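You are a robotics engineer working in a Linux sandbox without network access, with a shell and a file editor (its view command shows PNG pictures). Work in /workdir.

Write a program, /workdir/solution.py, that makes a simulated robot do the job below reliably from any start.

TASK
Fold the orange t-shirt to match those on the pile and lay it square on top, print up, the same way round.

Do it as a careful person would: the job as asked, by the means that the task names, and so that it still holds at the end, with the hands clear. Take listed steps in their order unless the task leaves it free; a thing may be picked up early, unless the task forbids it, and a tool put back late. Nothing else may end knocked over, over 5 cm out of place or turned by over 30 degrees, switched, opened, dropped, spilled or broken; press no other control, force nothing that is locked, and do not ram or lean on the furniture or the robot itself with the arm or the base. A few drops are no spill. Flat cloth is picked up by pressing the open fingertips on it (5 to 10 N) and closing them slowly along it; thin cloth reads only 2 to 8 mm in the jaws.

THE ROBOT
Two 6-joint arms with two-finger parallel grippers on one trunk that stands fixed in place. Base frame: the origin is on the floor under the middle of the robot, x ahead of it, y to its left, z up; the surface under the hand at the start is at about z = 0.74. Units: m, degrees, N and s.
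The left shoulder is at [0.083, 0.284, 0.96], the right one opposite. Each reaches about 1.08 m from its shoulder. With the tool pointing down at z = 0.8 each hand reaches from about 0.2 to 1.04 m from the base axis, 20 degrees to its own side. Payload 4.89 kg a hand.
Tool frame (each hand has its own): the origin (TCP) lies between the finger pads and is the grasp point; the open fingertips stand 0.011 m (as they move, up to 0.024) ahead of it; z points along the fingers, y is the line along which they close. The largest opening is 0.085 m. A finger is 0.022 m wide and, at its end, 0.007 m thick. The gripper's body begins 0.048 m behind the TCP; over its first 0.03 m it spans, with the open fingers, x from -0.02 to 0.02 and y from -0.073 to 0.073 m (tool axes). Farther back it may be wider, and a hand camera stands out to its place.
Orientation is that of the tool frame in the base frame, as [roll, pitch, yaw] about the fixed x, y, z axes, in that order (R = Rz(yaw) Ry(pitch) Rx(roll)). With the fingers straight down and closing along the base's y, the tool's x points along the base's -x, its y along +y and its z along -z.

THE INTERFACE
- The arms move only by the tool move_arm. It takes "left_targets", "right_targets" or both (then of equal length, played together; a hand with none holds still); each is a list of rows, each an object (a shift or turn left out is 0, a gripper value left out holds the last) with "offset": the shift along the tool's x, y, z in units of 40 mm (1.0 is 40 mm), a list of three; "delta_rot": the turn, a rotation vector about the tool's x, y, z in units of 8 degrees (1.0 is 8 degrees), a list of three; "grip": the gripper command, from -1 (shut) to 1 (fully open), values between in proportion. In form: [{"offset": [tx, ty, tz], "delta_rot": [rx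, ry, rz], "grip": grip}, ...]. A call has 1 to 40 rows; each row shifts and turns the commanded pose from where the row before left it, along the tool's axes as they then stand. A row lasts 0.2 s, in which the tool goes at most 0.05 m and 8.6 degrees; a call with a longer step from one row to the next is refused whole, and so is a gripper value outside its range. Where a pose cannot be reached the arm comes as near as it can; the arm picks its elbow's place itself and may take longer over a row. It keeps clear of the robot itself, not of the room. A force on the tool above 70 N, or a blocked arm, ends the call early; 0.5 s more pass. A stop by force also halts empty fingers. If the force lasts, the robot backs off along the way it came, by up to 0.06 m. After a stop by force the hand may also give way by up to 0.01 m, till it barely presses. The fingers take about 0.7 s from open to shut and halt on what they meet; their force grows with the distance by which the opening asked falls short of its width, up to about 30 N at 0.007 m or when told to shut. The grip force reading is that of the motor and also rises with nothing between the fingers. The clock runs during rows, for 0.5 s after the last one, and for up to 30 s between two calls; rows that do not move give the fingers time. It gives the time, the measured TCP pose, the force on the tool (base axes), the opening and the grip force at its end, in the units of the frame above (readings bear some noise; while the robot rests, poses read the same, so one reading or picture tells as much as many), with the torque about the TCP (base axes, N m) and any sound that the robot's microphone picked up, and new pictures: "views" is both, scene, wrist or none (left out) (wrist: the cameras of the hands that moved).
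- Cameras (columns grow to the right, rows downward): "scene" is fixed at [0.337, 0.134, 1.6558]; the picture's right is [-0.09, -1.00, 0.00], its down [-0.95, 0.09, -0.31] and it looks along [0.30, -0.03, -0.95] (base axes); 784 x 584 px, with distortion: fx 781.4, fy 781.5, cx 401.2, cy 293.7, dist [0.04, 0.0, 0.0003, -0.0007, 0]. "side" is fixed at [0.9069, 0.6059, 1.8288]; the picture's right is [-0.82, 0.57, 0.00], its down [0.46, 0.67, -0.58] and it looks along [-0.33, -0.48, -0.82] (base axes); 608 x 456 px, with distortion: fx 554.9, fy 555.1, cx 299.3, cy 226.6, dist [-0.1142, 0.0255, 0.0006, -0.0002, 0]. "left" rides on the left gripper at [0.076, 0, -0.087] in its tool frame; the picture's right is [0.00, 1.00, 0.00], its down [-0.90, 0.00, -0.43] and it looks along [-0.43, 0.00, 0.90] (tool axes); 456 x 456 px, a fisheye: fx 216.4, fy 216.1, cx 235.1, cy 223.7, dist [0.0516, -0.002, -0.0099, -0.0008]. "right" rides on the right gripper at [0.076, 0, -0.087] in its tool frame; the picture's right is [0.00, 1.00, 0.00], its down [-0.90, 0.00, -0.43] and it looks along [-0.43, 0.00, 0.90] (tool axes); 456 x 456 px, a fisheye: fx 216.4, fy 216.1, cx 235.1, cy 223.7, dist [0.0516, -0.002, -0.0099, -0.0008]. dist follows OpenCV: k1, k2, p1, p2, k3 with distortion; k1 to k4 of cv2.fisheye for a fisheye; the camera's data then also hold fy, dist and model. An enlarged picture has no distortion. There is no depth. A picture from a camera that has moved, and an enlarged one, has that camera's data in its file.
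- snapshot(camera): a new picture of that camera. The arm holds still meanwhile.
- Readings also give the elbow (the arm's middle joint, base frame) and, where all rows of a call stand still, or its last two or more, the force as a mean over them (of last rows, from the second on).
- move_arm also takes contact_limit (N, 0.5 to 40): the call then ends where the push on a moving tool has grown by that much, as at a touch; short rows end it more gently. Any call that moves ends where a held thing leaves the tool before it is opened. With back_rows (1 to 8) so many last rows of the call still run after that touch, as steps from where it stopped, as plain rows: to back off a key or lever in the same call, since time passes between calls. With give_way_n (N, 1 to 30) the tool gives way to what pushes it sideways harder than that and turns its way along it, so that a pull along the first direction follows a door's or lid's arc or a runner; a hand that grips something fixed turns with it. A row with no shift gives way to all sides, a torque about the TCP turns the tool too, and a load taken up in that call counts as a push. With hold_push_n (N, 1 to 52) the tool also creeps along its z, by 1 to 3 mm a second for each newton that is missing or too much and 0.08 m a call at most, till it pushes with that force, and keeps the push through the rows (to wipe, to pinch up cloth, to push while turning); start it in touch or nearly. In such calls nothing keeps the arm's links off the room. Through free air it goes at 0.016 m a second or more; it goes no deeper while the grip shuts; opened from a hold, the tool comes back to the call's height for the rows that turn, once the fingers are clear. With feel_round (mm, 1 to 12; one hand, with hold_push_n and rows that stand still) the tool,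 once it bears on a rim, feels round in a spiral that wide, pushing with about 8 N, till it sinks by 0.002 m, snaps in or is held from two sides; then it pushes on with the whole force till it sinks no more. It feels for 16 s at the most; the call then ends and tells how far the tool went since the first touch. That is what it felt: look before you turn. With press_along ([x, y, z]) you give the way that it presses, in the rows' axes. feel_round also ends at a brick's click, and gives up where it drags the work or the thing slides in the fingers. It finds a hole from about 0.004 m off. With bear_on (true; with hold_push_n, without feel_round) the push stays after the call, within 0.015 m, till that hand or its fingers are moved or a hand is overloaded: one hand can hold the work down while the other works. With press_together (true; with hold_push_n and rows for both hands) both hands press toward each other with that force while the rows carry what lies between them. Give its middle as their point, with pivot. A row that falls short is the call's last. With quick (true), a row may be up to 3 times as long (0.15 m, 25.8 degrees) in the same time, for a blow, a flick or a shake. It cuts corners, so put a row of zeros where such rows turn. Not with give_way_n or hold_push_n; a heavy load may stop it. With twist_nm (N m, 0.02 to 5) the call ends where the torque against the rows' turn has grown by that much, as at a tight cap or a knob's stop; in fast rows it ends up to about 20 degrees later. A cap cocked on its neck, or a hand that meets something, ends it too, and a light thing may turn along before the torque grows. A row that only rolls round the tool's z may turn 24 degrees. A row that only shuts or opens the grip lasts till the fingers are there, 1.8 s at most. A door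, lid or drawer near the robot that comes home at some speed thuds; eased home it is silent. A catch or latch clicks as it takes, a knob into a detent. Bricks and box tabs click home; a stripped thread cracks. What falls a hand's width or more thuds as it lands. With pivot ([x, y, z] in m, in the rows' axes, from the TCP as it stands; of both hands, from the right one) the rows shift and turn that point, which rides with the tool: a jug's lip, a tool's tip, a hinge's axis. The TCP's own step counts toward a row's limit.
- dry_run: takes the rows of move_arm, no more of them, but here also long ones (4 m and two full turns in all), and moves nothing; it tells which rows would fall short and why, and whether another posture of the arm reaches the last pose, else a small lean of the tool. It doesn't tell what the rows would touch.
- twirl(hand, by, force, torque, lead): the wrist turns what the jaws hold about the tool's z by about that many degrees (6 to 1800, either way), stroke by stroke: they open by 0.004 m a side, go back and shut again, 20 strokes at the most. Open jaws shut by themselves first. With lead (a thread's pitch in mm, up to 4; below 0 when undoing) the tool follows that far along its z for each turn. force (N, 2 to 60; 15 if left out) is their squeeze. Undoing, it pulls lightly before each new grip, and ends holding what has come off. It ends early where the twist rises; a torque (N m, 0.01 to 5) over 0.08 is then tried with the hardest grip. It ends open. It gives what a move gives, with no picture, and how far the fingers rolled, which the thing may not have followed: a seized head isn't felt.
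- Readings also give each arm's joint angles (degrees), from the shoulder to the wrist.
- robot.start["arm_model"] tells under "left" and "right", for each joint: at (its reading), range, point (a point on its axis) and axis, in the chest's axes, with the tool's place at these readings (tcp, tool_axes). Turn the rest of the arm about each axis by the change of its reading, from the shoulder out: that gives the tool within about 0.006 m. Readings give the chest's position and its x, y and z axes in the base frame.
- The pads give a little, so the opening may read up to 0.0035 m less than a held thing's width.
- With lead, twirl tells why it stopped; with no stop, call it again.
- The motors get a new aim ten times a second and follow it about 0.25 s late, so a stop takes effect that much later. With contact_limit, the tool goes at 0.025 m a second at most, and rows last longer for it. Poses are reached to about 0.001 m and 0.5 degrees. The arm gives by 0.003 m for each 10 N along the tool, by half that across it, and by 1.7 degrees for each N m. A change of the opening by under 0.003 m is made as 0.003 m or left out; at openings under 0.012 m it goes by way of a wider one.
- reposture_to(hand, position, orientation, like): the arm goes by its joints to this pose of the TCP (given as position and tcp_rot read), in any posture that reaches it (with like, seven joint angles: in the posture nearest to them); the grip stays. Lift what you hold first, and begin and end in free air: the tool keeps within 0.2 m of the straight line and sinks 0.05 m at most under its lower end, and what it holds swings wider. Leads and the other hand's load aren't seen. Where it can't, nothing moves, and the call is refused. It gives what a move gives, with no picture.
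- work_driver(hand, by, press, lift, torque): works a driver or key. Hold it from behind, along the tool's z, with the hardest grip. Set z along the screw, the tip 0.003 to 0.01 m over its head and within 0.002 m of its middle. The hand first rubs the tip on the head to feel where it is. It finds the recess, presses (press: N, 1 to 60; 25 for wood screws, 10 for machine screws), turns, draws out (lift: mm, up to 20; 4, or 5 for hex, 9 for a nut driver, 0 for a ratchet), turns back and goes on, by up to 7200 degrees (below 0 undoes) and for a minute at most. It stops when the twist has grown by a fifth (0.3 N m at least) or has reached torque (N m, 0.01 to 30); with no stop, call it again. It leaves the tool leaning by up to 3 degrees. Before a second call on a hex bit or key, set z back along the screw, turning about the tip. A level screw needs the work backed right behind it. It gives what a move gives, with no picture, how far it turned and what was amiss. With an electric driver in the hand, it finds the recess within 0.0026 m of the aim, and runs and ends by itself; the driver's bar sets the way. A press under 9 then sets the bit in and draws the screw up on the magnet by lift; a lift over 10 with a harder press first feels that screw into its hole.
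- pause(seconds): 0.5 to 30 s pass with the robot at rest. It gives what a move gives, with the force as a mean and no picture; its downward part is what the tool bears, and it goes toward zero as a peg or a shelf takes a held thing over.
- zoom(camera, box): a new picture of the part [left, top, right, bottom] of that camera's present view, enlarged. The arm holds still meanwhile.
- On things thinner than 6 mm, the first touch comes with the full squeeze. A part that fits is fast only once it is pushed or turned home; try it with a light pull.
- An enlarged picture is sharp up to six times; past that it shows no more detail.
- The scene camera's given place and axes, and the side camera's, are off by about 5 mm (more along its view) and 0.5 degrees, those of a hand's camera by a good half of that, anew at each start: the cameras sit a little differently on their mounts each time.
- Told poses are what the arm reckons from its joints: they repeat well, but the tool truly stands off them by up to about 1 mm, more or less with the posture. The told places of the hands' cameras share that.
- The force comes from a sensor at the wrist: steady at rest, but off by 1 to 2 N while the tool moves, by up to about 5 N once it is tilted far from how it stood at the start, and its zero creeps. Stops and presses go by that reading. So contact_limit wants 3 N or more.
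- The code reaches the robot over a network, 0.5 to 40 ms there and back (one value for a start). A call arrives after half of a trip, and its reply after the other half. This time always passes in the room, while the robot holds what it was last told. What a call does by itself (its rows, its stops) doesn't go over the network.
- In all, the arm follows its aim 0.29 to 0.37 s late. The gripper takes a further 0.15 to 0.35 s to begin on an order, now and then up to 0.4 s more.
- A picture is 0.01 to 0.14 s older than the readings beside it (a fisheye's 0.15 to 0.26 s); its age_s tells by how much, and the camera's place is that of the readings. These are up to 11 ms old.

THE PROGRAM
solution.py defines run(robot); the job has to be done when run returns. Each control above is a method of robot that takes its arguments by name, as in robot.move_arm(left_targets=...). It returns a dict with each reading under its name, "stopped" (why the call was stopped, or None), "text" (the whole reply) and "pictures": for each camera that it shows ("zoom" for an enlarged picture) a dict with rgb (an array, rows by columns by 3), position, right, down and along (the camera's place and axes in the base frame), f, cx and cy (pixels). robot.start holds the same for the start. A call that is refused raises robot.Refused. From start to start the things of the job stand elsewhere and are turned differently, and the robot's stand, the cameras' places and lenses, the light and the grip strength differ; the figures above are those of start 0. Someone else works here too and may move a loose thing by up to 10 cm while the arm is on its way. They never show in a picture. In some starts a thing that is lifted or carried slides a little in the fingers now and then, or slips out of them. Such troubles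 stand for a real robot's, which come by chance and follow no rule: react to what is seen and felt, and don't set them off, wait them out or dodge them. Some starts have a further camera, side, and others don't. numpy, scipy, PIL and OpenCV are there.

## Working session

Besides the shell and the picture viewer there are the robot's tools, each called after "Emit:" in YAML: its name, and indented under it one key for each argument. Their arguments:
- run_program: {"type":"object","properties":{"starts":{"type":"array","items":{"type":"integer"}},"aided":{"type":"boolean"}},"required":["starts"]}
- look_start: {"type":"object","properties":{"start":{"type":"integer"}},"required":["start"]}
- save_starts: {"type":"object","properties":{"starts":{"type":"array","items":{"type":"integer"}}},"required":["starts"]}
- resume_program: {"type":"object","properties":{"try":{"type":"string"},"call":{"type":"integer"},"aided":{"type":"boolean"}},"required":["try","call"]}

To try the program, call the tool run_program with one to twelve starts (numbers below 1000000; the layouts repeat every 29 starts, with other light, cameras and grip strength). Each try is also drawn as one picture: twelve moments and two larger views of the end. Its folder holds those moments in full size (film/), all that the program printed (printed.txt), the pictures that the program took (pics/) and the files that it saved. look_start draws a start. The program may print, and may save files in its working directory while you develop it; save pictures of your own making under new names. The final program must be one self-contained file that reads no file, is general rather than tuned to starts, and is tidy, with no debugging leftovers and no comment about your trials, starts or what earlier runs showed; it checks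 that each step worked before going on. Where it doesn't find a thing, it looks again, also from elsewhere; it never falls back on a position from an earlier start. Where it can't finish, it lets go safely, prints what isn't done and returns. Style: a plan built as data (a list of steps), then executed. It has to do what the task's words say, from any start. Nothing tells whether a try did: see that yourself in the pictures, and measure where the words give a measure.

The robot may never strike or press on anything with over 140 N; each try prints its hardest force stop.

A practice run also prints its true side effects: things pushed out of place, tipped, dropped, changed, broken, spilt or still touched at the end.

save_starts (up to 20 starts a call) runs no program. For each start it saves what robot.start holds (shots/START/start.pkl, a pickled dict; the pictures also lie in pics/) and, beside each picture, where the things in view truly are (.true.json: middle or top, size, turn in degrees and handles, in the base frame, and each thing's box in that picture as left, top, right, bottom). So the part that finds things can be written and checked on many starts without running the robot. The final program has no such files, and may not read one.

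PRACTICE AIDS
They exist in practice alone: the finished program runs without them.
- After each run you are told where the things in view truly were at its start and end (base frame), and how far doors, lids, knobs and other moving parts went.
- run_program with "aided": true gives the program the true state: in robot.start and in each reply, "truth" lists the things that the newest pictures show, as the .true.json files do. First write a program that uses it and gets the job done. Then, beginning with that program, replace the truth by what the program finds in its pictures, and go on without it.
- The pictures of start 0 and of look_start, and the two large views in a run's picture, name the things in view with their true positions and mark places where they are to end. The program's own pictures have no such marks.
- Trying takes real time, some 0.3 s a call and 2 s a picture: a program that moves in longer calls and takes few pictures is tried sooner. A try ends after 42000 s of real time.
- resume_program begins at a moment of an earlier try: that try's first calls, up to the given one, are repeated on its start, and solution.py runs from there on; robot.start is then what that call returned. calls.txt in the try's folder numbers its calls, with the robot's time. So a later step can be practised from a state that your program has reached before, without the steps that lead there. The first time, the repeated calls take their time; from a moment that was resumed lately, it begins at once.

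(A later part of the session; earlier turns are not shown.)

Emit:
run_program:
  starts: [0,1,2,3,4,5,6,7,8,9,10,25]
  aided: true

```text
start 0: the program ran to its end; ended at 230 s after 117 calls; force stops 0; side effects: none; picture: runs/029_start0/film.png
truly, at the start (base frame, m): orange t-shirt middle [0.629, 0.073, 0.766], its own corners (two of the hem, then the upper outer ends) [[0.57, 0.067, 0.746], [0.609, 0.104, 0.742], [0.629, 0.038, 0.741], [0.67, 0.213, 0.747]], the middle of its top edge [0.679, 0.098, 0.742], 21% lying open; folded orange t-shirt middle [0.668, -0.303, 0.792], turned -117.0 degrees; folded orange t-shirt middle [0.674, -0.298, 0.771], turned -116.0 degrees; folded orange t-shirt middle [0.667, -0.3, 0.75], turned -118.0 degrees
truly, at the end (base frame, m): orange t-shirt middle [0.664, -0.298, 0.814], its own corners (two of the hem, then the upper outer ends) [[0.799, -0.287, 0.806], [0.727, -0.428, 0.816], [0.656, -0.316, 0.808], [0.69, -0.33, 0.811]], the middle of its top edge [0.777, -0.34, 0.804], 31% lying open
The shirt reaches at most 1.5 cm over the pile's edges, its print lies 0.9 cm off the middle, and nothing sticks out by more than 0.4 cm.
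The shirt is folded and lies on the pile.

start 1: the program ran to its end; ended at 203 s after 109 calls; force stops 0; side effects: none; picture: runs/029_start1/film.png
truly, at the start (base frame, m): orange t-shirt middle [0.744, 0.036, 0.766], its own corners (two of the hem, then the upper outer ends) [[0.796, 0.067, 0.746], [0.776, 0.017, 0.742], [0.73, 0.068, 0.741], [0.766, -0.108, 0.747]], the middle of its top edge [0.71, -0.007, 0.742], 20% lying open; folded orange t-shirt middle [0.693, 0.375, 0.792], turned 119.0 degrees; folded orange t-shirt middle [0.692, 0.369, 0.771], turned 120.0 degrees; folded orange t-shirt middle [0.693, 0.377, 0.75], turned 118.0 degrees
truly, at the end (base frame, m): orange t-shirt middle [0.698, 0.37, 0.815], its own corners (two of the hem, then the upper outer ends) [[0.652, 0.258, 0.806], [0.585, 0.369, 0.807], [0.655, 0.308, 0.82], [0.661, 0.384, 0.813]], the middle of its top edge [0.585, 0.313, 0.794], 29% lying open
The shirt reaches at most 0.8 cm over the pile's edges, its print lies 0.1 cm off the middle, and nothing sticks out by more than 0.3 cm.
The shirt is folded and lies on the pile.

start 2: the program ran to its end; ended at 241 s after 114 calls; force stops 0; side effects: none; picture: runs/029_start2/film.png
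truly, at the start (base frame, m): orange t-shirt middle [0.691, -0.075, 0.766], its own corners (two of the hem, then the upper outer ends) [[0.631, -0.078, 0.746], [0.672, -0.043, 0.742], [0.688, -0.11, 0.741], [0.739, 0.063, 0.747]], the middle of its top edge [0.742, -0.053, 0.742], 20% lying open; folded orange t-shirt middle [0.795, -0.507, 0.792], turned -95.0 degrees; folded orange t-shirt middle [0.799, -0.505, 0.771], turned -94.0 degrees; folded orange t-shirt middle [0.793, -0.513, 0.75], turned -97.0 degrees
truly, at the end (base frame, m): orange t-shirt middle [0.698, 0.038, 0.747], its own corners (two of the hem, then the upper outer ends) [[0.834, -0.16, 0.742], [0.644, -0.221, 0.744], [0.749, 0.101, 0.757], [0.869, 0.16, 0.744]], the middle of its top edge [0.615, 0.231, 0.742], 62% lying open
Couldn't lay it out: stopped in row 2 (left hand): the held thing left the tool; the commanded pose is now the measured one.
Couldn't see that the hem lies open: the shirt hasn't come open.
Couldn't see that the hem lies open: the shirt hasn't come open.
Not done: see that the hem lies open, pull it straight, see that it lies flat, fold one side in, smooth its sleeve out, fold the other side in, smooth the other sleeve out, even the sides, fold the hem up, have the pile within reach, take the folded shirt, lay it on the pile, pat it down, check the pile, leave the pile in its place.

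start 3: the program ran to its end; ended at 280 s after 134 calls; force stops 0; side effects: none; picture: runs/029_start3/film.png
truly, at the start (base frame, m): orange t-shirt middle [0.732, 0.102, 0.766], its own corners (two of the hem, then the upper outer ends) [[0.684, 0.068, 0.746], [0.699, 0.119, 0.742], [0.749, 0.072, 0.741], [0.699, 0.244, 0.747]], the middle of its top edge [0.763, 0.148, 0.742], 20% lying open; folded orange t-shirt middle [0.652, -0.329, 0.792], turned -102.0 degrees; folded orange t-shirt middle [0.656, -0.333, 0.771], turned -100.0 degrees; folded orange t-shirt middle [0.65, -0.337, 0.75], turned -103.0 degrees
truly, at the end (base frame, m): orange t-shirt middle [0.611, 0.201, 0.751], its own corners (two of the hem, then the upper outer ends) [[0.7, 0.071, 0.745], [0.494, -0.047, 0.746], [0.664, 0.235, 0.769], [0.658, 0.458, 0.75]], the middle of its top edge [0.73, 0.301, 0.742], 42% lying open
Couldn't fold the other side in: the collar isn't where it was.
Couldn't see that the hem lies open: the shirt hasn't come open.
Couldn't see that the hem lies open: the shirt hasn't come open.
Not done: see that the hem lies open, pull it straight, see that it lies flat, fold one side in, smooth its sleeve out, fold the other side in, smooth the other sleeve out, even the sides, fold the hem up, have the pile within reach, take the folded shirt, lay it on the pile, pat it down, check the pile, leave the pile in its place.

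start 4: the program ran to its end; ended at 222 s after 118 calls; force stops 0; side effects: none; picture: runs/029_start4/film.png
truly, at the start (base frame, m): orange t-shirt middle [0.617, 0.024, 0.766], its own corners (two of the hem, then the upper outer ends) [[0.562, 0.0, 0.746], [0.588, 0.047, 0.742], [0.627, -0.009, 0.741], [0.614, 0.17, 0.747]], the middle of its top edge [0.657, 0.063, 0.742], 20% lying open; folded orange t-shirt middle [0.536, -0.309, 0.792], turned -78.0 degrees; folded orange t-shirt middle [0.542, -0.297, 0.771], turned -77.0 degrees; folded orange t-shirt middle [0.538, -0.305, 0.75], turned -79.0 degrees
truly, at the end (base frame, m): orange t-shirt middle [0.517, -0.306, 0.815], its own corners (two of the hem, then the upper outer ends) [[0.617, -0.25, 0.808], [0.641, -0.332, 0.809], [0.553, -0.277, 0.81], [0.517, -0.248, 0.815]], the middle of its top edge [0.649, -0.295, 0.805], 28% lying open; folded orange t-shirt middle [0.536, -0.309, 0.792], turned -78.0 degrees; folded orange t-shirt middle [0.542, -0.297, 0.771], turned -77.0 degrees
The shirt reaches at most 1.1 cm over the pile's edges, its print lies 0.4 cm off the middle, and nothing sticks out by more than 1.1 cm.
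The shirt is folded and lies on the pile.

start 5: the program ran to its end; ended at 247 s after 128 calls; force stops 0; side effects: none; picture: runs/029_start5/film.png
truly, at the start (base frame, m): orange t-shirt middle [0.58, -0.025, 0.766], its own corners (two of the hem, then the upper outer ends) [[0.529, -0.057, 0.746], [0.548, -0.006, 0.742], [0.595, -0.057, 0.741], [0.555, 0.119, 0.747]], the middle of its top edge [0.613, 0.019, 0.742], 20% lying open; folded orange t-shirt middle [0.619, -0.285, 0.792], turned -74.0 degrees; folded orange t-shirt middle [0.624, -0.274, 0.771], turned -73.0 degrees; folded orange t-shirt middle [0.62, -0.28, 0.75], turned -75.0 degrees
truly, at the end (base frame, m): orange t-shirt middle [0.619, -0.279, 0.815], its own corners (two of the hem, then the upper outer ends) [[0.685, -0.189, 0.807], [0.713, -0.322, 0.807], [0.676, -0.294, 0.814], [0.649, -0.28, 0.818]], the middle of its top edge [0.737, -0.226, 0.787], 32% lying open
The shirt reaches at most 2.2 cm over the pile's edges, its print lies 1.4 cm off the middle, and nothing sticks out by more than 0.6 cm.
The shirt is folded and lies on the pile.

start 6: the program ran to its end; ended at 199 s after 108 calls; force stops 0; side effects: none; picture: runs/029_start6/film.png
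truly, at the start (base frame, m): orange t-shirt middle [0.735, -0.163, 0.766], its own corners (two of the hem, then the upper outer ends) [[0.789, -0.138, 0.746], [0.765, -0.186, 0.742], [0.724, -0.13, 0.741], [0.743, -0.309, 0.747]], the middle of its top edge [0.696, -0.203, 0.742], 21% lying open; folded orange t-shirt middle [0.69, 0.235, 0.792], turned 64.0 degrees; folded orange t-shirt middle [0.685, 0.23, 0.771], turned 65.0 degrees; folded orange t-shirt middle [0.692, 0.232, 0.75], turned 62.0 degrees
truly, at the end (base frame, m): orange t-shirt middle [0.683, 0.23, 0.814], its own corners (two of the hem, then the upper outer ends) [[0.57, 0.218, 0.808], [0.628, 0.331, 0.806], [0.62, 0.229, 0.817], [0.627, 0.24, 0.812]], the middle of its top edge [0.573, 0.292, 0.785], 30% lying open
The shirt reaches at most 1.2 cm over the pile's edges, its print lies 0.1 cm off the middle, and nothing sticks out by more than 0.8 cm.
The shirt is folded and lies on the pile.

start 7: the program ran to its end; ended at 259 s after 144 calls; force stops 0; side effects: none; picture: runs/029_start7/film.png
truly, at the start (base frame, m): orange t-shirt middle [0.776, 0.001, 0.766], its own corners (two of the hem, then the upper outer ends) [[0.731, -0.039, 0.746], [0.741, 0.014, 0.742], [0.796, -0.028, 0.741], [0.728, 0.139, 0.747]], the middle of its top edge [0.802, 0.05, 0.742], 20% lying open; folded orange t-shirt middle [0.778, -0.434, 0.792], turned -117.0 degrees; folded orange t-shirt middle [0.784, -0.429, 0.771], turned -115.0 degrees; folded orange t-shirt middle [0.776, -0.431, 0.75], turned -118.0 degrees
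truly, at the end (base frame, m): orange t-shirt middle [0.775, -0.425, 0.815], its own corners (two of the hem, then the upper outer ends) [[0.912, -0.392, 0.808], [0.819, -0.556, 0.806], [0.809, -0.435, 0.809], [0.823, -0.396, 0.809]], the middle of its top edge [0.885, -0.474, 0.799], 29% lying open
The shirt reaches at most 1.7 cm over the pile's edges, its print lies 0.2 cm off the middle, and nothing sticks out by more than 0.5 cm.
The shirt reaches at most 1.7 cm over the pile's edges, its print lies 0.2 cm off the middle, and nothing sticks out by more than 0.4 cm.
The shirt is folded and lies on the pile.

start 8: the program ran to its end; ended at 336 s after 162 calls; force stops 0; side effects: none; picture: runs/029_start8/film.png
truly, at the start (base frame, m): orange t-shirt middle [0.7, -0.035, 0.766], its own corners (two of the hem, then the upper outer ends) [[0.643, -0.049, 0.746], [0.676, -0.007, 0.742], [0.705, -0.069, 0.741], [0.72, 0.11, 0.747]], the middle of its top edge [0.746, -0.002, 0.742], 21% lying open; folded orange t-shirt middle [0.741, -0.305, 0.792], turned -111.0 degrees; folded orange t-shirt middle [0.747, -0.304, 0.771], turned -109.0 degrees; folded orange t-shirt middle [0.74, -0.306, 0.75], turned -112.0 degrees
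truly, at the end (base frame, m): orange t-shirt middle [0.744, -0.301, 0.812], its own corners (two of the hem, then the upper outer ends) [[0.872, -0.237, 0.779], [0.778, -0.422, 0.805], [0.777, -0.304, 0.816], [0.818, -0.283, 0.807]], the middle of its top edge [0.855, -0.363, 0.793], 33% lying open; folded orange t-shirt middle [0.741, -0.305, 0.792], turned -111.0 degrees; folded orange t-shirt middle [0.747, -0.304, 0.771], turned -109.0 degrees; folded orange t-shirt middle [0.74, -0.306, 0.75], turned -112.0 degrees
Couldn't see that the hem lies open: the shirt hasn't come open.

start 9: the program ran to its end; ended at 331 s after 169 calls; force stops 0; side effects: none; picture: runs/029_start9/film.png
truly, at the start (base frame, m): orange t-shirt middle [0.636, 0.003, 0.766], its own corners (two of the hem, then the upper outer ends) [[0.58, -0.018, 0.746], [0.609, 0.028, 0.742], [0.645, -0.031, 0.741], [0.64, 0.149, 0.747]], the middle of its top edge [0.678, 0.04, 0.742], 20% lying open; folded orange t-shirt middle [0.687, -0.28, 0.792], turned -65.0 degrees; folded orange t-shirt middle [0.69, -0.274, 0.771], turned -64.0 degrees; folded orange t-shirt middle [0.688, -0.282, 0.75], turned -67.0 degrees
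truly, at the end (base frame, m): orange t-shirt middle [0.549, 0.265, 0.747], its own corners (two of the hem, then the upper outer ends) [[0.684, 0.189, 0.76], [0.395, 0.047, 0.75], [0.645, 0.08, 0.741], [0.568, 0.555, 0.747]], the middle of its top edge [0.681, 0.356, 0.742], 53% lying open
Couldn't fold the hem up: the shirt is shorter than it should be.
Couldn't see that it lies flat: the shirt doesn't lie flat with its print down.

start 10: the program ran to its end; ended at 219 s after 118 calls; force stops 0; side effects: none; picture: runs/029_start10/film.png
truly, at the start (base frame, m): orange t-shirt middle [0.749, 0.018, 0.766], its own corners (two of the hem, then the upper outer ends) [[0.69, 0.017, 0.746], [0.732, 0.05, 0.742], [0.746, -0.017, 0.741], [0.802, 0.154, 0.747]], the middle of its top edge [0.801, 0.039, 0.742], 20% lying open; folded orange t-shirt middle [0.78, -0.391, 0.792], turned -81.0 degrees; folded orange t-shirt middle [0.786, -0.38, 0.771], turned -80.0 degrees; folded orange t-shirt middle [0.782, -0.387, 0.75], turned -83.0 degrees
truly, at the end (base frame, m): orange t-shirt middle [0.767, -0.394, 0.816], its own corners (two of the hem, then the upper outer ends) [[0.857, -0.333, 0.808], [0.85, -0.446, 0.809], [0.789, -0.372, 0.825], [0.801, -0.397, 0.808]], the middle of its top edge [0.886, -0.377, 0.804], 28% lying open
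The shirt reaches at most 1.3 cm over the pile's edges, its print lies 0.6 cm off the middle, and nothing sticks out by more than 0.7 cm.
The shirt is folded and lies on the pile.

start 25: the program ran to its end; ended at 251 s after 142 calls; force stops 0; side effects: none; picture: runs/029_start25/film.png
truly, at the start (base frame, m): orange t-shirt middle [0.738, 0.009, 0.766], its own corners (two of the hem, then the upper outer ends) [[0.68, -0.005, 0.746], [0.714, 0.037, 0.742], [0.743, -0.025, 0.741], [0.76, 0.154, 0.747]], the middle of its top edge [0.784, 0.041, 0.742], 20% lying open; folded orange t-shirt middle [0.761, -0.403, 0.792], turned -99.0 degrees; folded orange t-shirt middle [0.766, -0.405, 0.771], turned -98.0 degrees; folded orange t-shirt middle [0.76, -0.412, 0.75], turned -101.0 degrees
truly, at the end (base frame, m): orange t-shirt middle [0.748, -0.393, 0.814], its own corners (two of the hem, then the upper outer ends) [[0.863, -0.353, 0.81], [0.857, -0.486, 0.808], [0.802, -0.377, 0.81], [0.767, -0.411, 0.809]], the middle of its top edge [0.865, -0.399, 0.805], 28% lying open
The shirt reaches at most 1.0 cm over the pile's edges, its print lies 0.8 cm off the middle, and nothing sticks out by more than 0.3 cm.
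The shirt reaches at most 1.1 cm over the pile's edges, its print lies 0.9 cm off the middle, and nothing sticks out by more than 0.4 cm.
The shirt is folded and lies on the pile.
```

```bash
cd /workdir; ls; ls runs | tail -30; wc -l src/*.py dev/solution_019.py; cat src/c_job.py
```

```text
__pycache__
dev
pics
runs
shots
solution.py
src
start0
view
019_start103
019_start104
019_start105
019_start106
019_start107
019_start108
019_start109
019_start110
019_start111
020_start107
021_start107
022_start107
023_start102
024_start101
025_start101
026_start101
027_start101
028_start101
029_start0
029_start1
029_start10
029_start2
029_start25
029_start3
029_start4
029_start5
029_start6
029_start7
029_start8
029_start9
   366 src/a_motion.py
   282 src/b_sight.py
   710 src/c_job.py
    17 src/emuflat.py
    82 src/exp.py
    10 src/mess.py
    98 src/z_dev.py
  1316 dev/solution_019.py
  2881 total


# ---------------------------------------------------------------- the job

TOLERANCE = 0.025       # of the folded shirt's size and edges
MAX_BULGE = 0.015       # of what sticks out of it
MAX_SKEW = 9
PILE_GUESS = TABLE_Z + 0.06
SETTLING = 0.005        # the folded shirt grows by this much each way as it is turned over
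MAX_LAYS, MAX_PULLS = 2, 3


class Job:
    """What is known of the table, the pile and the shirt."""

    def __init__(self, robot):
        self.robot = robot
        self.arms = Arms(robot)
        self.pile_hand, self.free_hand = HANDS
        self.table = None       # its least and greatest (x, y)
        self.pile = None
        self.home = None        # where the pile lay before the hands pushed it
        self.work = None        # the frame in which the shirt is to be spread
        self.folding = None     # the frame in which it is to be folded
        self.seen = None        # the shirt's patch at the last look
        self.shirt = None       # the frame in which it lies
        self.span = self.grips = None   # how the folded shirt is held
        self.corners = None     # for each hand, a corner of the hem and the way in from it
        self.surveys = self.lays = self.pulls = 0

    def picture(self, hand):
        return self.robot.snapshot(camera=hand)["pictures"][hand]

    def look(self, hand, xy, height, park=True):
        """A picture from one hand's camera; the other hand goes out of the way unless it holds the shirt."""
        other = {OTHER[hand]: parked(OTHER[hand])} if park else {}
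        self.arms.move({hand: viewing(hand, xy, height), **other, "pace": 2}, {hand: Goal()})
        return self.picture(hand)

    def cloth(self, picture, xy, z=TABLE_Z + 0.004):
        """The loose shirt in a picture."""
        plane = Map(picture, xy, 0.45, z)
        self.seen = Patch(plane, ~plane.cover(self.pile.corners(0.012), self.pile.top))
        return self.seen

    def see(self, xy, height=0.52, z=TABLE_Z + 0.004):
        return self.cloth(self.look(self.free_hand, xy, height), xy, z)

    def see_folds(self):
        """The part-folded shirt. If its neck has been drawn aside, its frame turns to follow."""
        cloth = self.see(self.shirt.at(0, 0.23), z=TABLE_Z + 0.007)
        neck = cloth.fit(self.shirt, COLLAR_EDGE)
        if cloth.misfit(neck, COLLAR_EDGE) > 0.012:
            raise Setback("the collar isn't where it was")
        if np.linalg.norm(neck.origin - self.shirt.origin) > 0.02:
            self.shirt = Frame(neck.origin, heading(self.shirt.at(0, HEM[1]) - neck.origin))
        return cloth

    def see_print(self, near, z):
        """The gear on top of the pile, its height, and a picture from right above it."""
        places = near.origin - [0, SIDE[self.pile_hand] * 0.16], near.origin
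        pictures = [self.look(self.pile_hand, xy, 0.42) for xy in places][::-1]
        return *place_print(pictures, near, z), pictures[0]

    def see_pile(self, near, z):
        gear, top, picture = self.see_print(near, z)
        if self.pile and top > self.pile.top + 0.012:
            raise Setback("the shirt lies on the pile", "take it off the pile")
        self.pile = measure_pile(picture, gear, top)

    def on_table(self, xy, margin):
        return np.all((xy > self.table[0] + margin) & (xy < self.table[1] - margin), axis=-1)

    def tip_bite(self, hand, measure):
        """A pinch of the tip at which a measure of the shirt's points is greatest, of those the hand can get at."""
        points = self.seen.points
        free = self.on_table(points, 0.01) & (self.pile.distance(points) > 0.04)
        free &= np.linalg.norm(points - arm_base(hand)[:2], axis=1) < 1.05
        if not free.any():
            raise Setback(f"the {hand} hand can't get at the shirt")
        tip, inward = self.seen.tip(np.where(free, measure, -np.inf))
        return Bite(tip + 0.014 * inward, tuple(closing_yaw(inward) + turn for turn in (0, 30, -30, 60, -60)))


def held(frame, span, v, z, grips, floor=TABLE_Z):
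    """A leg with the fingertips of both hands level, `span` apart across a frame."""
    return {hand: holding(hand, frame.at(SIDE[hand] * span / 2, v), z, grips[hand], floor) for hand in HANDS}


def fold_over(arms, grips, ends, land):
    """Carry a pinched edge over its crease in an arc and lay it down, `land` above the table."""
    starts = {hand: arms.tip(hand)[:2] for hand in grips}
    legs = []
    for part in np.linspace(0, 1, 9)[1:]:
        way = (1 - np.cos(np.pi * part)) / 2
        rise = 0.19 * np.sin(np.pi * part) + 0.235 * (1 - abs(2 * way - 1))
        legs.append({})
        for hand, start in starts.items():
            run = ends[hand] - start
            z = TABLE_Z + part * land + rise * np.linalg.norm(run)
            legs[-1][hand] = holding(hand, start + way * run, z, grips[hand])
    arms.move(*legs)
    arms.check_grip(grips)
    let_go(arms, grips, {hand: unit(ends[hand] - start) for hand, start in starts.items()})


# ---- finding things

def choose_frame(job, widths, bites, pile_later):
    """The frame that has the shirt on the table, clear of the pile and best within reach.

    `widths` gives its half width at some v, and `bites` the (u, v) that the left hand has to get at.
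    Its collar points the other way than those on the pile, as it is turned over at the end.
    """
    u, v = np.array([(u, v) for v, half in widths for u in np.linspace(-half, half, 5)]).T
    bites = np.array(bites)
    necks = np.dstack(np.meshgrid(np.arange(0.25, 1, 0.01), np.arange(-0.45, 0.45, 0.01))).reshape(-1, 1, 2)
    straight = 0 if job.pile.frame.along[0] < 0 else 180
    best, least = None, np.inf
    for turn in range(-20, 21, 5):
        frame = Frame(np.zeros(2), straight + turn)
        points = necks + frame.at(u, v)
        off_table = np.maximum(job.table[0] - points, points - job.table[1]).max(axis=(1, 2))
        cost = 40 * np.maximum(off_table + 0.025, 0) + 10 * np.maximum(off_table + 0.08, 0) ** 2
        cost += 20 * np.maximum(0.08 - job.pile.distance(points).min(axis=1), 0) + 0.002 * abs(turn)
        cost += 20 * np.maximum(0.19 - pile_later.distance(necks[:, 0] + frame.at(0, 0.12)), 0)
        for hand in HANDS:
            places = necks + frame.at(SIDE[hand] * bites[:, 0], bites[:, 1])
            reach = np.linalg.norm(places - arm_base(hand)[:2], axis=2)
            cost += np.sum(12 * (reach - np.clip(reach, 0.42, 0.86)) ** 2 + 0.5 * (reach - 0.65) ** 2, axis=1)
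        if cost.min() < least:
            best, least = Frame(necks[cost.argmin(), 0], frame.angle), cost.min()
    return best


def choose_frames(job):
    """Choose where to spread the shirt and where to fold it."""
    way, distance = push_needed(job)
    ends = [(0.08, 0), (0.08, HEM[1])]
    job.work = choose_frame(job, ((0, 0.1), (0.12, 0.27), (0.27, 0.27), (0.42, 0.27), HEM[::-1]),
                            [*ends, (0, 0.16)], job.pile)
    across = (-0.25, 0.13) if job.work.along[0] > 0 else (-0.16, 0.45)
    job.folding = choose_frame(job, ((0, 0.1), (0.08, 0.22), (0.2, 0.23), (0.25, 0.18), HEM[::-1]),
                               [*ends, across], job.pile.moved(distance * way))


def overview(job):
    """A picture of the table from each hand, from another place each time."""
    x, y = ((0.55, 0.35), (0.65, 0.25), (0.5, 0.48))[job.surveys % 3]
    job.surveys += 1
    job.arms.move({hand: Goal(np.array([x, SIDE[hand] * y, 1.3]), pointing_down(0), FULL_OPENING)
                   for hand in HANDS}, {"left": Goal()})
    return {hand: job.picture(hand) for hand in HANDS}


def survey(job):
    """Find the pile, the table and the loose shirt, and choose where to work."""
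    pictures = overview(job)
    gear = spot_print(pictures.values(), PILE_GUESS)
    job.pile_hand, job.free_hand = HANDS if gear.origin[1] > 0 else HANDS[::-1]
    job.pile = None
    job.see_pile(gear, PILE_GUESS)
    cloth = job.cloth(pictures[job.free_hand], np.array([0.65, 0]))
    job.table = find_table(pictures.values(), (gear.origin + cloth.middle) / 2)
    job.table[1, 0] = min(job.table[1, 0], job.table[0, 0] + 0.75)
    choose_frames(job)
    return "take a tip"


def take_off_pile(job):
    """Feel for the top of the pile, pinch the shirt that lies there and put it on the table."""
    arms, hand, pile = job.arms, job.pile_hand, job.pile
    choose_frames(job)
    bite = Bite(pile.frame.at(0, 0.06), (closing_yaw(pile.frame.along), 0), 0.04, floor=pile.top + 0.06)
    arms.move({hand: bite_goal(hand, replace(bite, floor=pile.top + 0.17)), OTHER[hand]: parked(OTHER[hand])},
              {hand: bite_goal(hand, bite)})
    if not arms.move({hand: bite_goal(hand, replace(bite, floor=pile.top - 0.01))}, contact_limit=4):
        raise Setback("the pile isn't where it was")
    position, rotation, _ = arms.aim[hand]
    pinch(arms, {hand: replace(bite, floor=position[2] - lowest_part(rotation, bite.opening))})
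    arms.move({hand: arms.raised(hand, 0.42)})
    arms.check_grip([hand])
    put_down(job)


def find_shirt(job):
    """Look for the pile and the shirt anew."""
    with suppress(Setback):
        job.see_pile(job.pile.frame, job.pile.top)
    choose_frames(job)
    pictures = overview(job)
    for hand in (job.free_hand, job.pile_hand):
        with suppress(Setback):
            if job.cloth(pictures[hand], np.array([0.65, 0.2 * SIDE[hand]])).area > 0.02:
                return
    raise Setback("it isn't to be seen on the table", "take it off the pile")


# ---- spreading the shirt

def take_tip(job):
    """Pinch the tip that sticks out farthest, unless the hem lies open already."""
    hand = job.free_hand
    cloth = job.see(job.seen.middle, 0.45)
    job.corners = hem_corners(cloth)
    if job.corners and job.pulls < MAX_PULLS:
        return "pull it straight"
    offsets = cloth.points - cloth.middle
    pinch(job.arms, {hand: job.tip_bite(hand, np.linalg.norm(offsets, axis=1) + 0.2 * SIDE[hand] * offsets[:, 1])})
    job.lays = job.pulls = 0
    return None


def take_opposite_tip(job):
    """Hang the shirt from the held tip, trail it onto the table and pinch its far end."""
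    arms, hand = job.arms, job.free_hand
    down = pointing_down(closing_yaw(job.work.across) - 55)

    def over(u, height):
        return {hand: holding(hand, job.work.at(SIDE[hand] * u, 0.16), TABLE_Z + height, down)}

    arms.move({hand: arms.raised(hand, 0.2)}, over(-0.25, 0.62))
    arms.move(over(-0.19, 0.56), over(0.1, 0.47), over(0.37, 0.24))
    arms.check_grip([hand])
    middle = job.work.at(-SIDE[hand] * 0.08, 0.16)
    cloth = job.cloth(job.look(job.pile_hand, middle, 0.36, park=False), middle)
    distances = np.linalg.norm(cloth.points - arms.tip(hand)[:2], axis=1)
    pinch(arms, {job.pile_hand: job.tip_bite(job.pile_hand, distances)})


def lay_out(job):
    """Stretch the shirt between the held tips and draw it down onto the table."""
    arms, work = job.arms, job.work
    yaw = closing_yaw(work.across)
    grips = {job.pile_hand: pointing_down(yaw), job.free_hand: pointing_down(yaw - 90)}
    high = TABLE_Z + 0.39
    start = next((v for v in np.arange(0.45, 0.3, -0.01) if all(held(work, 0.54, v, high, grips).values())), 0.3)
    arms.move({hand: arms.raised(hand, 0.12) for hand in HANDS},
              held(work, np.clip(arms.span(), 0.22, 0.47), start, high, grips))
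    apart = np.append((DIAGONAL + 0.01 - arms.span()) / 2 * work.across, 0)
    arms.move({hand: arms.shifted(hand, SIDE[hand] * apart) for hand in HANDS}, contact_limit=3)
    arms.check_grip(HANDS)
    path = ((start - 0.1, 0.305, 0.008), (0.1, 0.07, 0.008), (0.07, 0.016, 0.02))
    arms.move(*[held(work, arms.span() - slack, v, TABLE_Z + height, grips) for v, height, slack in path])
    arms.check_grip(HANDS)
    let_go(arms, HANDS)
    job.lays += 1


def see_hem(job):
    """See that the hem lies open. If the shirt lies doubled instead, take its loose tip and the crease's far end."""
    cloth = job.see(job.work.at(0, 0.24))
    job.corners = hem_corners(cloth)
    if job.corners:
        return None
    if job.lays >= MAX_LAYS:
        raise Setback("the shirt hasn't come open", "take a tip")
    u, v = job.work.coords(cloth.points)
    hand = "left" if u[v.argmax()] > 0 else "right"
    outward = SIDE[hand] * u
    pinch(job.arms, {hand: job.tip_bite(hand, v + 0.3 * outward),
                     OTHER[hand]: job.tip_bite(OTHER[hand], -outward - 0.5 * v)})
    return "lay it out"


def take_hem(job):
    """Pinch the hem's corners. Gives the span to hold them at."""
    hem = job.corners["left"][0] - job.corners["right"][0]
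    yaws = closing_yaw(hem, heading(hem) - 90), closing_yaw(hem[::-1] * (1, -1))
    pinch(job.arms, {hand: Bite(corner + 0.018 * inward, yaws) for hand, (corner, inward) in job.corners.items()})
    return min(np.linalg.norm(hem), 2 * HEM[0]) - 0.03


def pull_straight(job):
    """Lift the shirt by the hem's corners, so that its creases fall out, and draw it down flat."""
    arms, span = job.arms, take_hem(job)
    job.pulls += 1
    grips = dict.fromkeys(HANDS, pointing_down(closing_yaw(job.folding.across)))
    legs = [held(job.folding, span, v, TABLE_Z + height, grips)
            for v, height in ((-0.056, 0.48), (0.034, 0.43), (0.424, 0.07), (0.454, 0.014))]
    arms.move(legs[0])
    arms.move(*legs[1:])
    arms.check_grip(HANDS)
    let_go(arms, HANDS)


def swap_corners(job):
    """Turn the hem a quarter round and lay it down there, so that each hand can take the other's corner."""
    arms, span, side = job.arms, take_hem(job), SIDE[job.free_hand]
    middle = np.array([max(0.62, job.table[0, 0] + 0.2), 0])
    for turn, y, height in ((0, 0.15, 0.48), (90, 0.32, 0.48), (90, 0.19, 0.24), (90, 0.08, 0.07), (90, -0.01, 0.014)):
        frame = Frame(middle + (0, side * y), -side * turn * 0.999)
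        arms.move(held(frame, span, 0, TABLE_Z + height, dict.fromkeys(HANDS, pointing_down(frame.angle))))
    arms.check_grip(HANDS)
    places = {OTHER[hand]: arms.tip(hand)[:2] for hand in HANDS}
    let_go(arms, HANDS)
    cloth = job.see(middle + (0, side * 0.15))
    outside = {hand: place + 0.1 * (unit(place - frame.origin) - (0, side)) for hand, place in places.items()}
    job.corners = {hand: cloth.tip(-np.linalg.norm(cloth.points - outside[hand], axis=1)) for hand in HANDS}


def check_flat(job):
    """See that the shirt lies flat with its print down, and find the line from its neck to its hem."""
< truncated lines 353-429 >
...SIDE[side] * np.array(cloth.sides(shirt, 0.11)))

    def holder(inset, z):
        return {side: leaning_in(side, shirt, shirt.at(SIDE[side] * (crease - inset), 0.11), z, FULL_OPENING, SW_HLEAN)}

    def stroker(inset, z, v=0.11):
        return {other: leaning_in(other, shirt, shirt.at(SIDE[side] * (crease - inset), v), z, SW_OPEN, SW_LEAN)}

    arms.move({**holder(-0.05, 0.12), **stroker(0.12, 0.12), "pace": 2})
    arms.move({**holder(SW_HIN, 0.04), **stroker(0.06, 0.09)}, holder(SW_HIN, SW_HOLD),
              stroker(SW_IN, 0.05), stroker(SW_IN, height), {other: Goal()})
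    arms.move({**stroker(0.21, height + SW_RISE, 0.125), "rows": 8}, {other: Goal()})
    arms.move({**stroker(0.25, 0.1, 0.125), **holder(-0.03, 0.1)})


SW_LEAN, SW_HLEAN, SW_OPEN, SW_IN, SW_HIN, SW_HOLD, SW_1, SW_2, SW_RISE = 10, 38, 0.02, 0.027, 0.022, 0.001, 0.018, 0.021, 0.002


def fold_first_side(job):
    fold_side(job, job.pile_hand, 0.015)


def smooth_first_sleeve(job):
    smooth_sleeve(job, job.pile_hand, SW_1)


def fold_second_side(job):
    fold_side(job, job.free_hand, 0.02)


def smooth_second_sleeve(job):
    smooth_sleeve(job, job.free_hand, SW_2)


def even_sides(job):
    """Fold in what still stands out at the sides, until the shirt is as wide as the pile."""
    half = job.pile.width / 2
    vs = np.array([0.435, 0.38, 0.32, 0.26, 0.2, 0.15, 0.1, 0.065])
    for last in (False, False, True):
        cloth = job.see_folds()
        shirt = job.shirt
        right, left = np.array([cloth.sides(shirt, v) for v in vs]).T
        excess = {"left": left - half, "right": -right - half}
        side = max(HANDS, key=lambda side: excess[side].max())
        if excess[side].max() < TOLERANCE:
            return
        if not last:
            v = vs[excess[side].argmax()]
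            bite = Bite(edge_point(job, side, v, 0.011), (closing_yaw(shirt.across),))
            end = shirt.at(SIDE[side] * (2 * half - 0.008) - shirt.coords(bite.point)[0], v)
            fold_over(job.arms, pinch_alone(job.arms, side, bite), {side: end}, 0.016)
    raise Setback("the sides aren't folded in evenly")


def fold_hem(job):
    """Lay the hem over onto the shoulders.

    The jaws shut along the shirt if they can, else across it; that takes up more cloth, so they stop shorter.
    """
    cloth = job.see_folds()
    shirt = job.shirt
    collar = np.mean([cloth.ends(shirt, u)[0] for u in (-0.06, -0.05, 0.05, 0.06)])
    chest = np.mean([cloth.sides(shirt, collar + v) for v in (0.06, 0.1, 0.14)])
    right, left = cloth.sides(shirt, collar + 0.44)
    middle = (left + right) / 2
    hem = {hand: cloth.ends(shirt, middle + SIDE[hand] * 0.06)[1] for hand in HANDS}
    half, short = (left - right) / 2 - 0.024, 0.04
    bites = {hand: Bite(shirt.at(middle + SIDE[hand] * half, hem[hand] - 0.015),
                        (closing_yaw(shirt.along, -90 * SIDE[hand]),), 0.04, 0.002, max_lean=21) for hand in HANDS}
    if not all(bite_goal(hand, bite) for hand, bite in bites.items()):
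        half, short = max(half, 0.077), 0.076
        bites = {hand: Bite(shirt.at(middle + SIDE[hand] * half, hem[hand] - 0.015),
                            (closing_yaw(shirt.across),), 0.036, 0.002) for hand in HANDS}
    ends = {hand: shirt.at(chest + SIDE[hand] * half, collar + short) for hand in HANDS}
    fold_over(job.arms, pinch(job.arms, bites), ends, 0.026)


# ---- laying it on the pile

def laying(pile, span, grips):
    """The legs that draw the hanging shirt down onto the pile, collar first; None if they are out of reach."""
    length = pile.length + SETTLING
    end = length - 0.035
    for over in (0.033, 0.015, 0):
        path = ((-over, length + 0.025), (0.035, end - 0.03), (0.11, end - 0.095), (end - 0.05, 0.07), (end, 0.032))
        legs = [held(pile.frame, span, x - length / 2, pile.top + z, grips, pile.top + 0.01) for x, z in path]
        if all(goal for leg in legs for goal in leg.values()):
            tips = [goal.position + goal.rotation.apply([0, 0, fingertip(0)]) for goal in legs[-1].values()]
            if max(tip[2] for tip in tips) < pile.top + 0.045:
                return legs
    return None


def within_reach(pile):
    grips = {hand: pointing_down(closing_yaw(pile.frame.along, -90 * SIDE[hand])) for hand in HANDS}
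    return laying(pile, pile.width - 0.04, grips) is not None


def pushing(job, pile, way, distance):
    """The legs in which two fingertips push the pile at its foot, along an axis; None if that can't be done.

    The wrist stays well inside the table's ends, as there may be walls.
    """
    hand = job.pile_hand
    depth = np.abs(pile.frame.coords(pile.frame.origin + way)) @ (pile.width, pile.length)
    foot = pile.frame.origin - (depth / 2 + 0.007) * way
    yaw = heading(way) if abs(heading(way)) < 125 else heading(-way)
    path = ((-0.035, 0.13, 1), (-0.035, 0.005, 1), (distance, 0.005, int(distance / 0.012) + 4),
            (distance - 0.04, 0.005, 1), (distance - 0.04, 0.13, 1))
    for lean in (30, 20, 10, 0):
        rotation = leaned(pointing_down(yaw), lean, way)
        legs = [{hand: touching(foot + ahead * way, TABLE_Z + height, rotation, 0.06), "rows": rows}
                for ahead, height, rows in path]
        wrist = legs[0][hand].position - rotation.apply([0, 0, 0.3])
        if (job.table[0, 1] + 0.07 < wrist[1] < job.table[1, 1] - 0.07
                and all(in_reach(hand, leg[hand].position, rotation) for leg in legs)):
            return legs
    return None


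def axes(pile):
    return [direction_of(pile.frame.angle + turn) for turn in (0, 90, 180, 270)]


def push_pile(job, way, distance):
    """Push the pile along one of its axes, and see by the print on top where it has gone."""
    pile = job.pile
    legs = pushing(job, pile, way, distance)
    if legs is None:
        raise Setback("the pile can't be pushed from here")
    before, top, _ = job.see_print(pile.frame, pile.top)
    job.arms.move(legs[0])
    job.arms.move(*legs[1:])
    job.pile = pile.moved(distance * way)
    after = job.see_print(job.pile.frame, top)[0]
    middle = after.at(*before.coords(pile.frame.origin))
    job.pile = replace(pile, frame=Frame(middle, pile.frame.angle + after.angle - before.angle))


def push_needed(job, keep_off=()):
    """The shortest push, as its way and length, after which both hands reach across the pile."""
    pile = job.pile
    if within_reach(pile):
        return pile.frame.along, 0
    for distance in np.arange(0.03, 0.32, 0.01):
        for way in axes(pile):
            there = pile.moved(distance * way)
            if (job.on_table(there.frame.origin, 0.08) and all(there.distance(xy) > 0.14 for xy in keep_off)
                    and within_reach(pile.moved((distance - 0.01) * way))
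                    and pushing(job, pile, way, distance) and pushing(job, there, -way, distance)):
                return way, distance
    raise Setback("the pile is out of reach")


def draw_pile_near(job):
    """See where the pile lies now. If one hand can't reach across it, push it nearer for the time being."""
    job.see_pile(job.pile.frame, job.pile.top)
    way, distance = push_needed(job, [job.shirt.at(0, 0.12)])
    if distance > 0:
        if job.home is None:
            job.home = job.pile.frame.origin
        push_pile(job, way, distance)
        if not within_reach(job.pile):
            raise Setback("the pile hasn't come near enough")


def take_bundle(job):
    """See that the folded shirt has the pile's size, and pinch the two corners of its folded end."""
    shirt = job.shirt
    cloth = job.see(shirt.at(0, 0.12), 0.4, TABLE_Z + 0.012)
    right, left = np.median([cloth.sides(shirt, v) for v in np.linspace(0.06, 0.19, 5)], axis=0)
    collar, fold = np.median([cloth.ends(shirt, u) for u in np.linspace(-0.06, 0.06, 7)], axis=0)
    width, length = left - right + SETTLING, fold - collar + SETTLING
    if max(abs(width - job.pile.width), abs(length - job.pile.length)) > TOLERANCE:
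        raise Setback("the folded shirt hasn't the pile's size")
    job.shirt = shirt = Frame(shirt.at((left + right) / 2, collar), shirt.angle)
    job.span = np.clip(width - 0.053, 0.14, job.pile.width - 0.04)
    bites = {}
    for hand in HANDS:
        u = SIDE[hand] * job.span / 2
        point = shirt.at(u, cloth.ends(shirt, u)[1] - 0.015)
        choices = closing_yaw(shirt.along, -90 * SIDE[hand]), heading(point - arm_base(hand)[:2])
        bites[hand] = Bite(point, choices, 0.04, 0.005)
    job.grips = pinch(job.arms, bites)


def stack(job):
    """Lift the folded shirt, carry it to the pile and draw it down on top, print up."""
    arms, shirt, pile, span = job.arms, job.shirt, job.pile, job.span
    turn = Rotation.from_euler("z", pile.frame.angle - shirt.angle - 180, degrees=True)
    legs = laying(pile, span, {hand: turn * grip for hand, grip in job.grips.items()})
    if legs is None:
        raise Setback("the pile is out of reach")
    lift = ((0.15, 0.85), (0.02, 0.99), (0.02, pile.top + pile.length + 0.04))
    arms.move(*[held(shirt, span, v, z, job.grips) for v, z in lift])
    arms.move(legs[0], {"left": Goal()})
    arms.check_grip(HANDS)
    arms.move(*legs[1:3])
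    arms.move(*legs[3:])
    let_go(arms, HANDS, dict.fromkeys(HANDS, pile.frame.along))


def pat_down(job):
    """Press the shirt down lightly where its sleeves lie inside."""
    hand, pile = job.pile_hand, job.pile
    aside = {job.free_hand: parked(job.free_hand)}
    for v in (-0.04, -0.013, 0.013, 0.04):
        spot = Bite(pile.frame.at(0, v), (closing_yaw(pile.frame.across), 0), 0.06, floor=pile.top)
        above = {hand: bite_goal(hand, replace(spot, thickness=0.06))}
        job.arms.move({**above, **aside})
        job.arms.move({hand: bite_goal(hand, replace(spot, thickness=0.008))}, contact_limit=5)
        job.arms.move(above)
        aside = {}


def check_stack(job):
    """See that the shirt lies flat and square on the pile, with its print up and nothing sticking out."""
    pile = job.pile
    gear, top, picture = job.see_print(pile.frame, pile.top + 0.02)
    if top < pile.top + 0.01:
        raise Setback("the shirt doesn't lie on the pile", "find the shirt")
    over_edge, sticking_out = measure_stack(picture, pile)
    if top > pile.top + 0.055 or sticking_out > MAX_BULGE:
        raise Setback("the shirt isn't folded neatly")
    u, v = pile.frame.coords(gear.origin)
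    if (max(over_edge, abs(u)) > TOLERANCE - 0.002 or abs(v + pile.length / 2 - GEAR_V) > 0.03
            or abs(gear.angle - pile.frame.angle) > MAX_SKEW):
        raise Setback("the shirt doesn't lie square on the pile")
    print(f"The shirt reaches at most {100 * max(over_edge, 0):.1f} cm over the pile's edges, its print lies "
          f"{100 * abs(u):.1f} cm off the middle, and nothing sticks out by more than {100 * sticking_out:.1f} cm.")


def return_pile(job):
    """Push the pile back to its place, if it was moved, and take the hands away."""
    def way_home():
        return np.zeros(2) if job.home is None else job.home - job.pile.frame.origin

    if np.linalg.norm(way_home()) < 0.02:
        job.arms.park()
        return None
    way = max(axes(job.pile), key=lambda way: way_home() @ way)
    push_pile(job, way, way_home() @ way)
    if np.linalg.norm(way_home()) >= 0.02:
        raise Setback("the pile isn't back in its place")
    return "check the pile"


class Step(NamedTuple):
    """`act` may give the name of the step to do next; `resume` names the one to go on from when it fails.

    With `again`, the step itself gets a second go after a pinch that caught nothing.
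    The job is given up when a step has failed `tries` times.
    """

    name: str
    act: Callable
    resume: str = "find the shirt"
    again: bool = False
    tries: int = 5


PLAN = [
    Step("survey the table", survey, "survey the table"),
    Step("take it off the pile", take_off_pile),
    Step("find the shirt", find_shirt),
    Step("take a tip", take_tip),
    Step("take the opposite tip", take_opposite_tip),
    Step("lay it out", lay_out),
    Step("see that the hem lies open", see_hem, tries=8),
    Step("pull it straight", pull_straight),
    Step("see that it lies flat", check_flat),
    Step("fold one side in", fold_first_side, again=True),
    Step("smooth its sleeve out", smooth_first_sleeve, "fold the other side in"),
    Step("fold the other side in", fold_second_side, again=True),
    Step("smooth the other sleeve out", smooth_second_sleeve, "even the sides"),
    Step("even the sides", even_sides, again=True),
    Step("fold the hem up", fold_hem, again=True),
    Step("have the pile within reach", draw_pile_near, "have the pile within reach"),
    Step("take the folded shirt", take_bundle, again=True),
    Step("lay it on the pile", stack),
    Step("pat it down", pat_down, "check the pile"),
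    Step("check the pile", check_stack, "take it off the pile", tries=3),
    Step("leave the pile in its place", return_pile, "leave the pile in its place"),
]


def put_down(job):
    """Lay down whatever is held, on the free part of the table, and take the hands away."""
    arms = job.arms
    holders = [hand for hand in HANDS if 0.0004 <= arms.opening(hand) < 0.02]
    tips = {hand: arms.tip(hand) for hand in holders}
    with suppress(Setback):
        if any(tip[2] > TABLE_Z + 0.06 for tip in tips.values()):
            if len(holders) == 1:
                arms.park([OTHER[holders[0]]])
            middle = np.mean(list(tips.values()), axis=0)
            legs = [{hand: arms.raised(hand, max(0, TABLE_Z + 0.5 - tip[2])) for hand, tip in tips.items()}]
            for v, height in ((0.3, 0.5), (0.15, 0.03)):
                legs.append({hand: holding(hand, job.work.at(0, v) + (tip - middle)[:2], TABLE_Z + height,
                                           pointing_down(0)) for hand, tip in tips.items()})
            arms.move(*legs)
    with suppress(Setback):
        if holders:
            let_go(arms, holders)
    with suppress(Setback):
        arms.park()


def run(robot):
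    job = Job(robot)
    names = [step.name for step in PLAN]
    failures = Counter()
    index = 0
    while index < len(PLAN):
        step = PLAN[index]
        try:
            following = step.act(job)
            index = names.index(following) if following else index + 1
        except Setback as setback:
            print(f"Couldn't {step.name}: {setback}.")
            put_down(job)
            failures[step.name] += 1
            if failures[step.name] >= step.tries:
                with suppress(Setback):
                    return_pile(job)
                put_down(job)
                print("Not done: " + ", ".join(names[index:]) + ".")
                return
            if not (step.again and isinstance(setback, Miss) and failures[step.name] % 2):
                index = names.index(setback.resume or step.resume)
    print("The shirt is folded and lies on the pile.")
```

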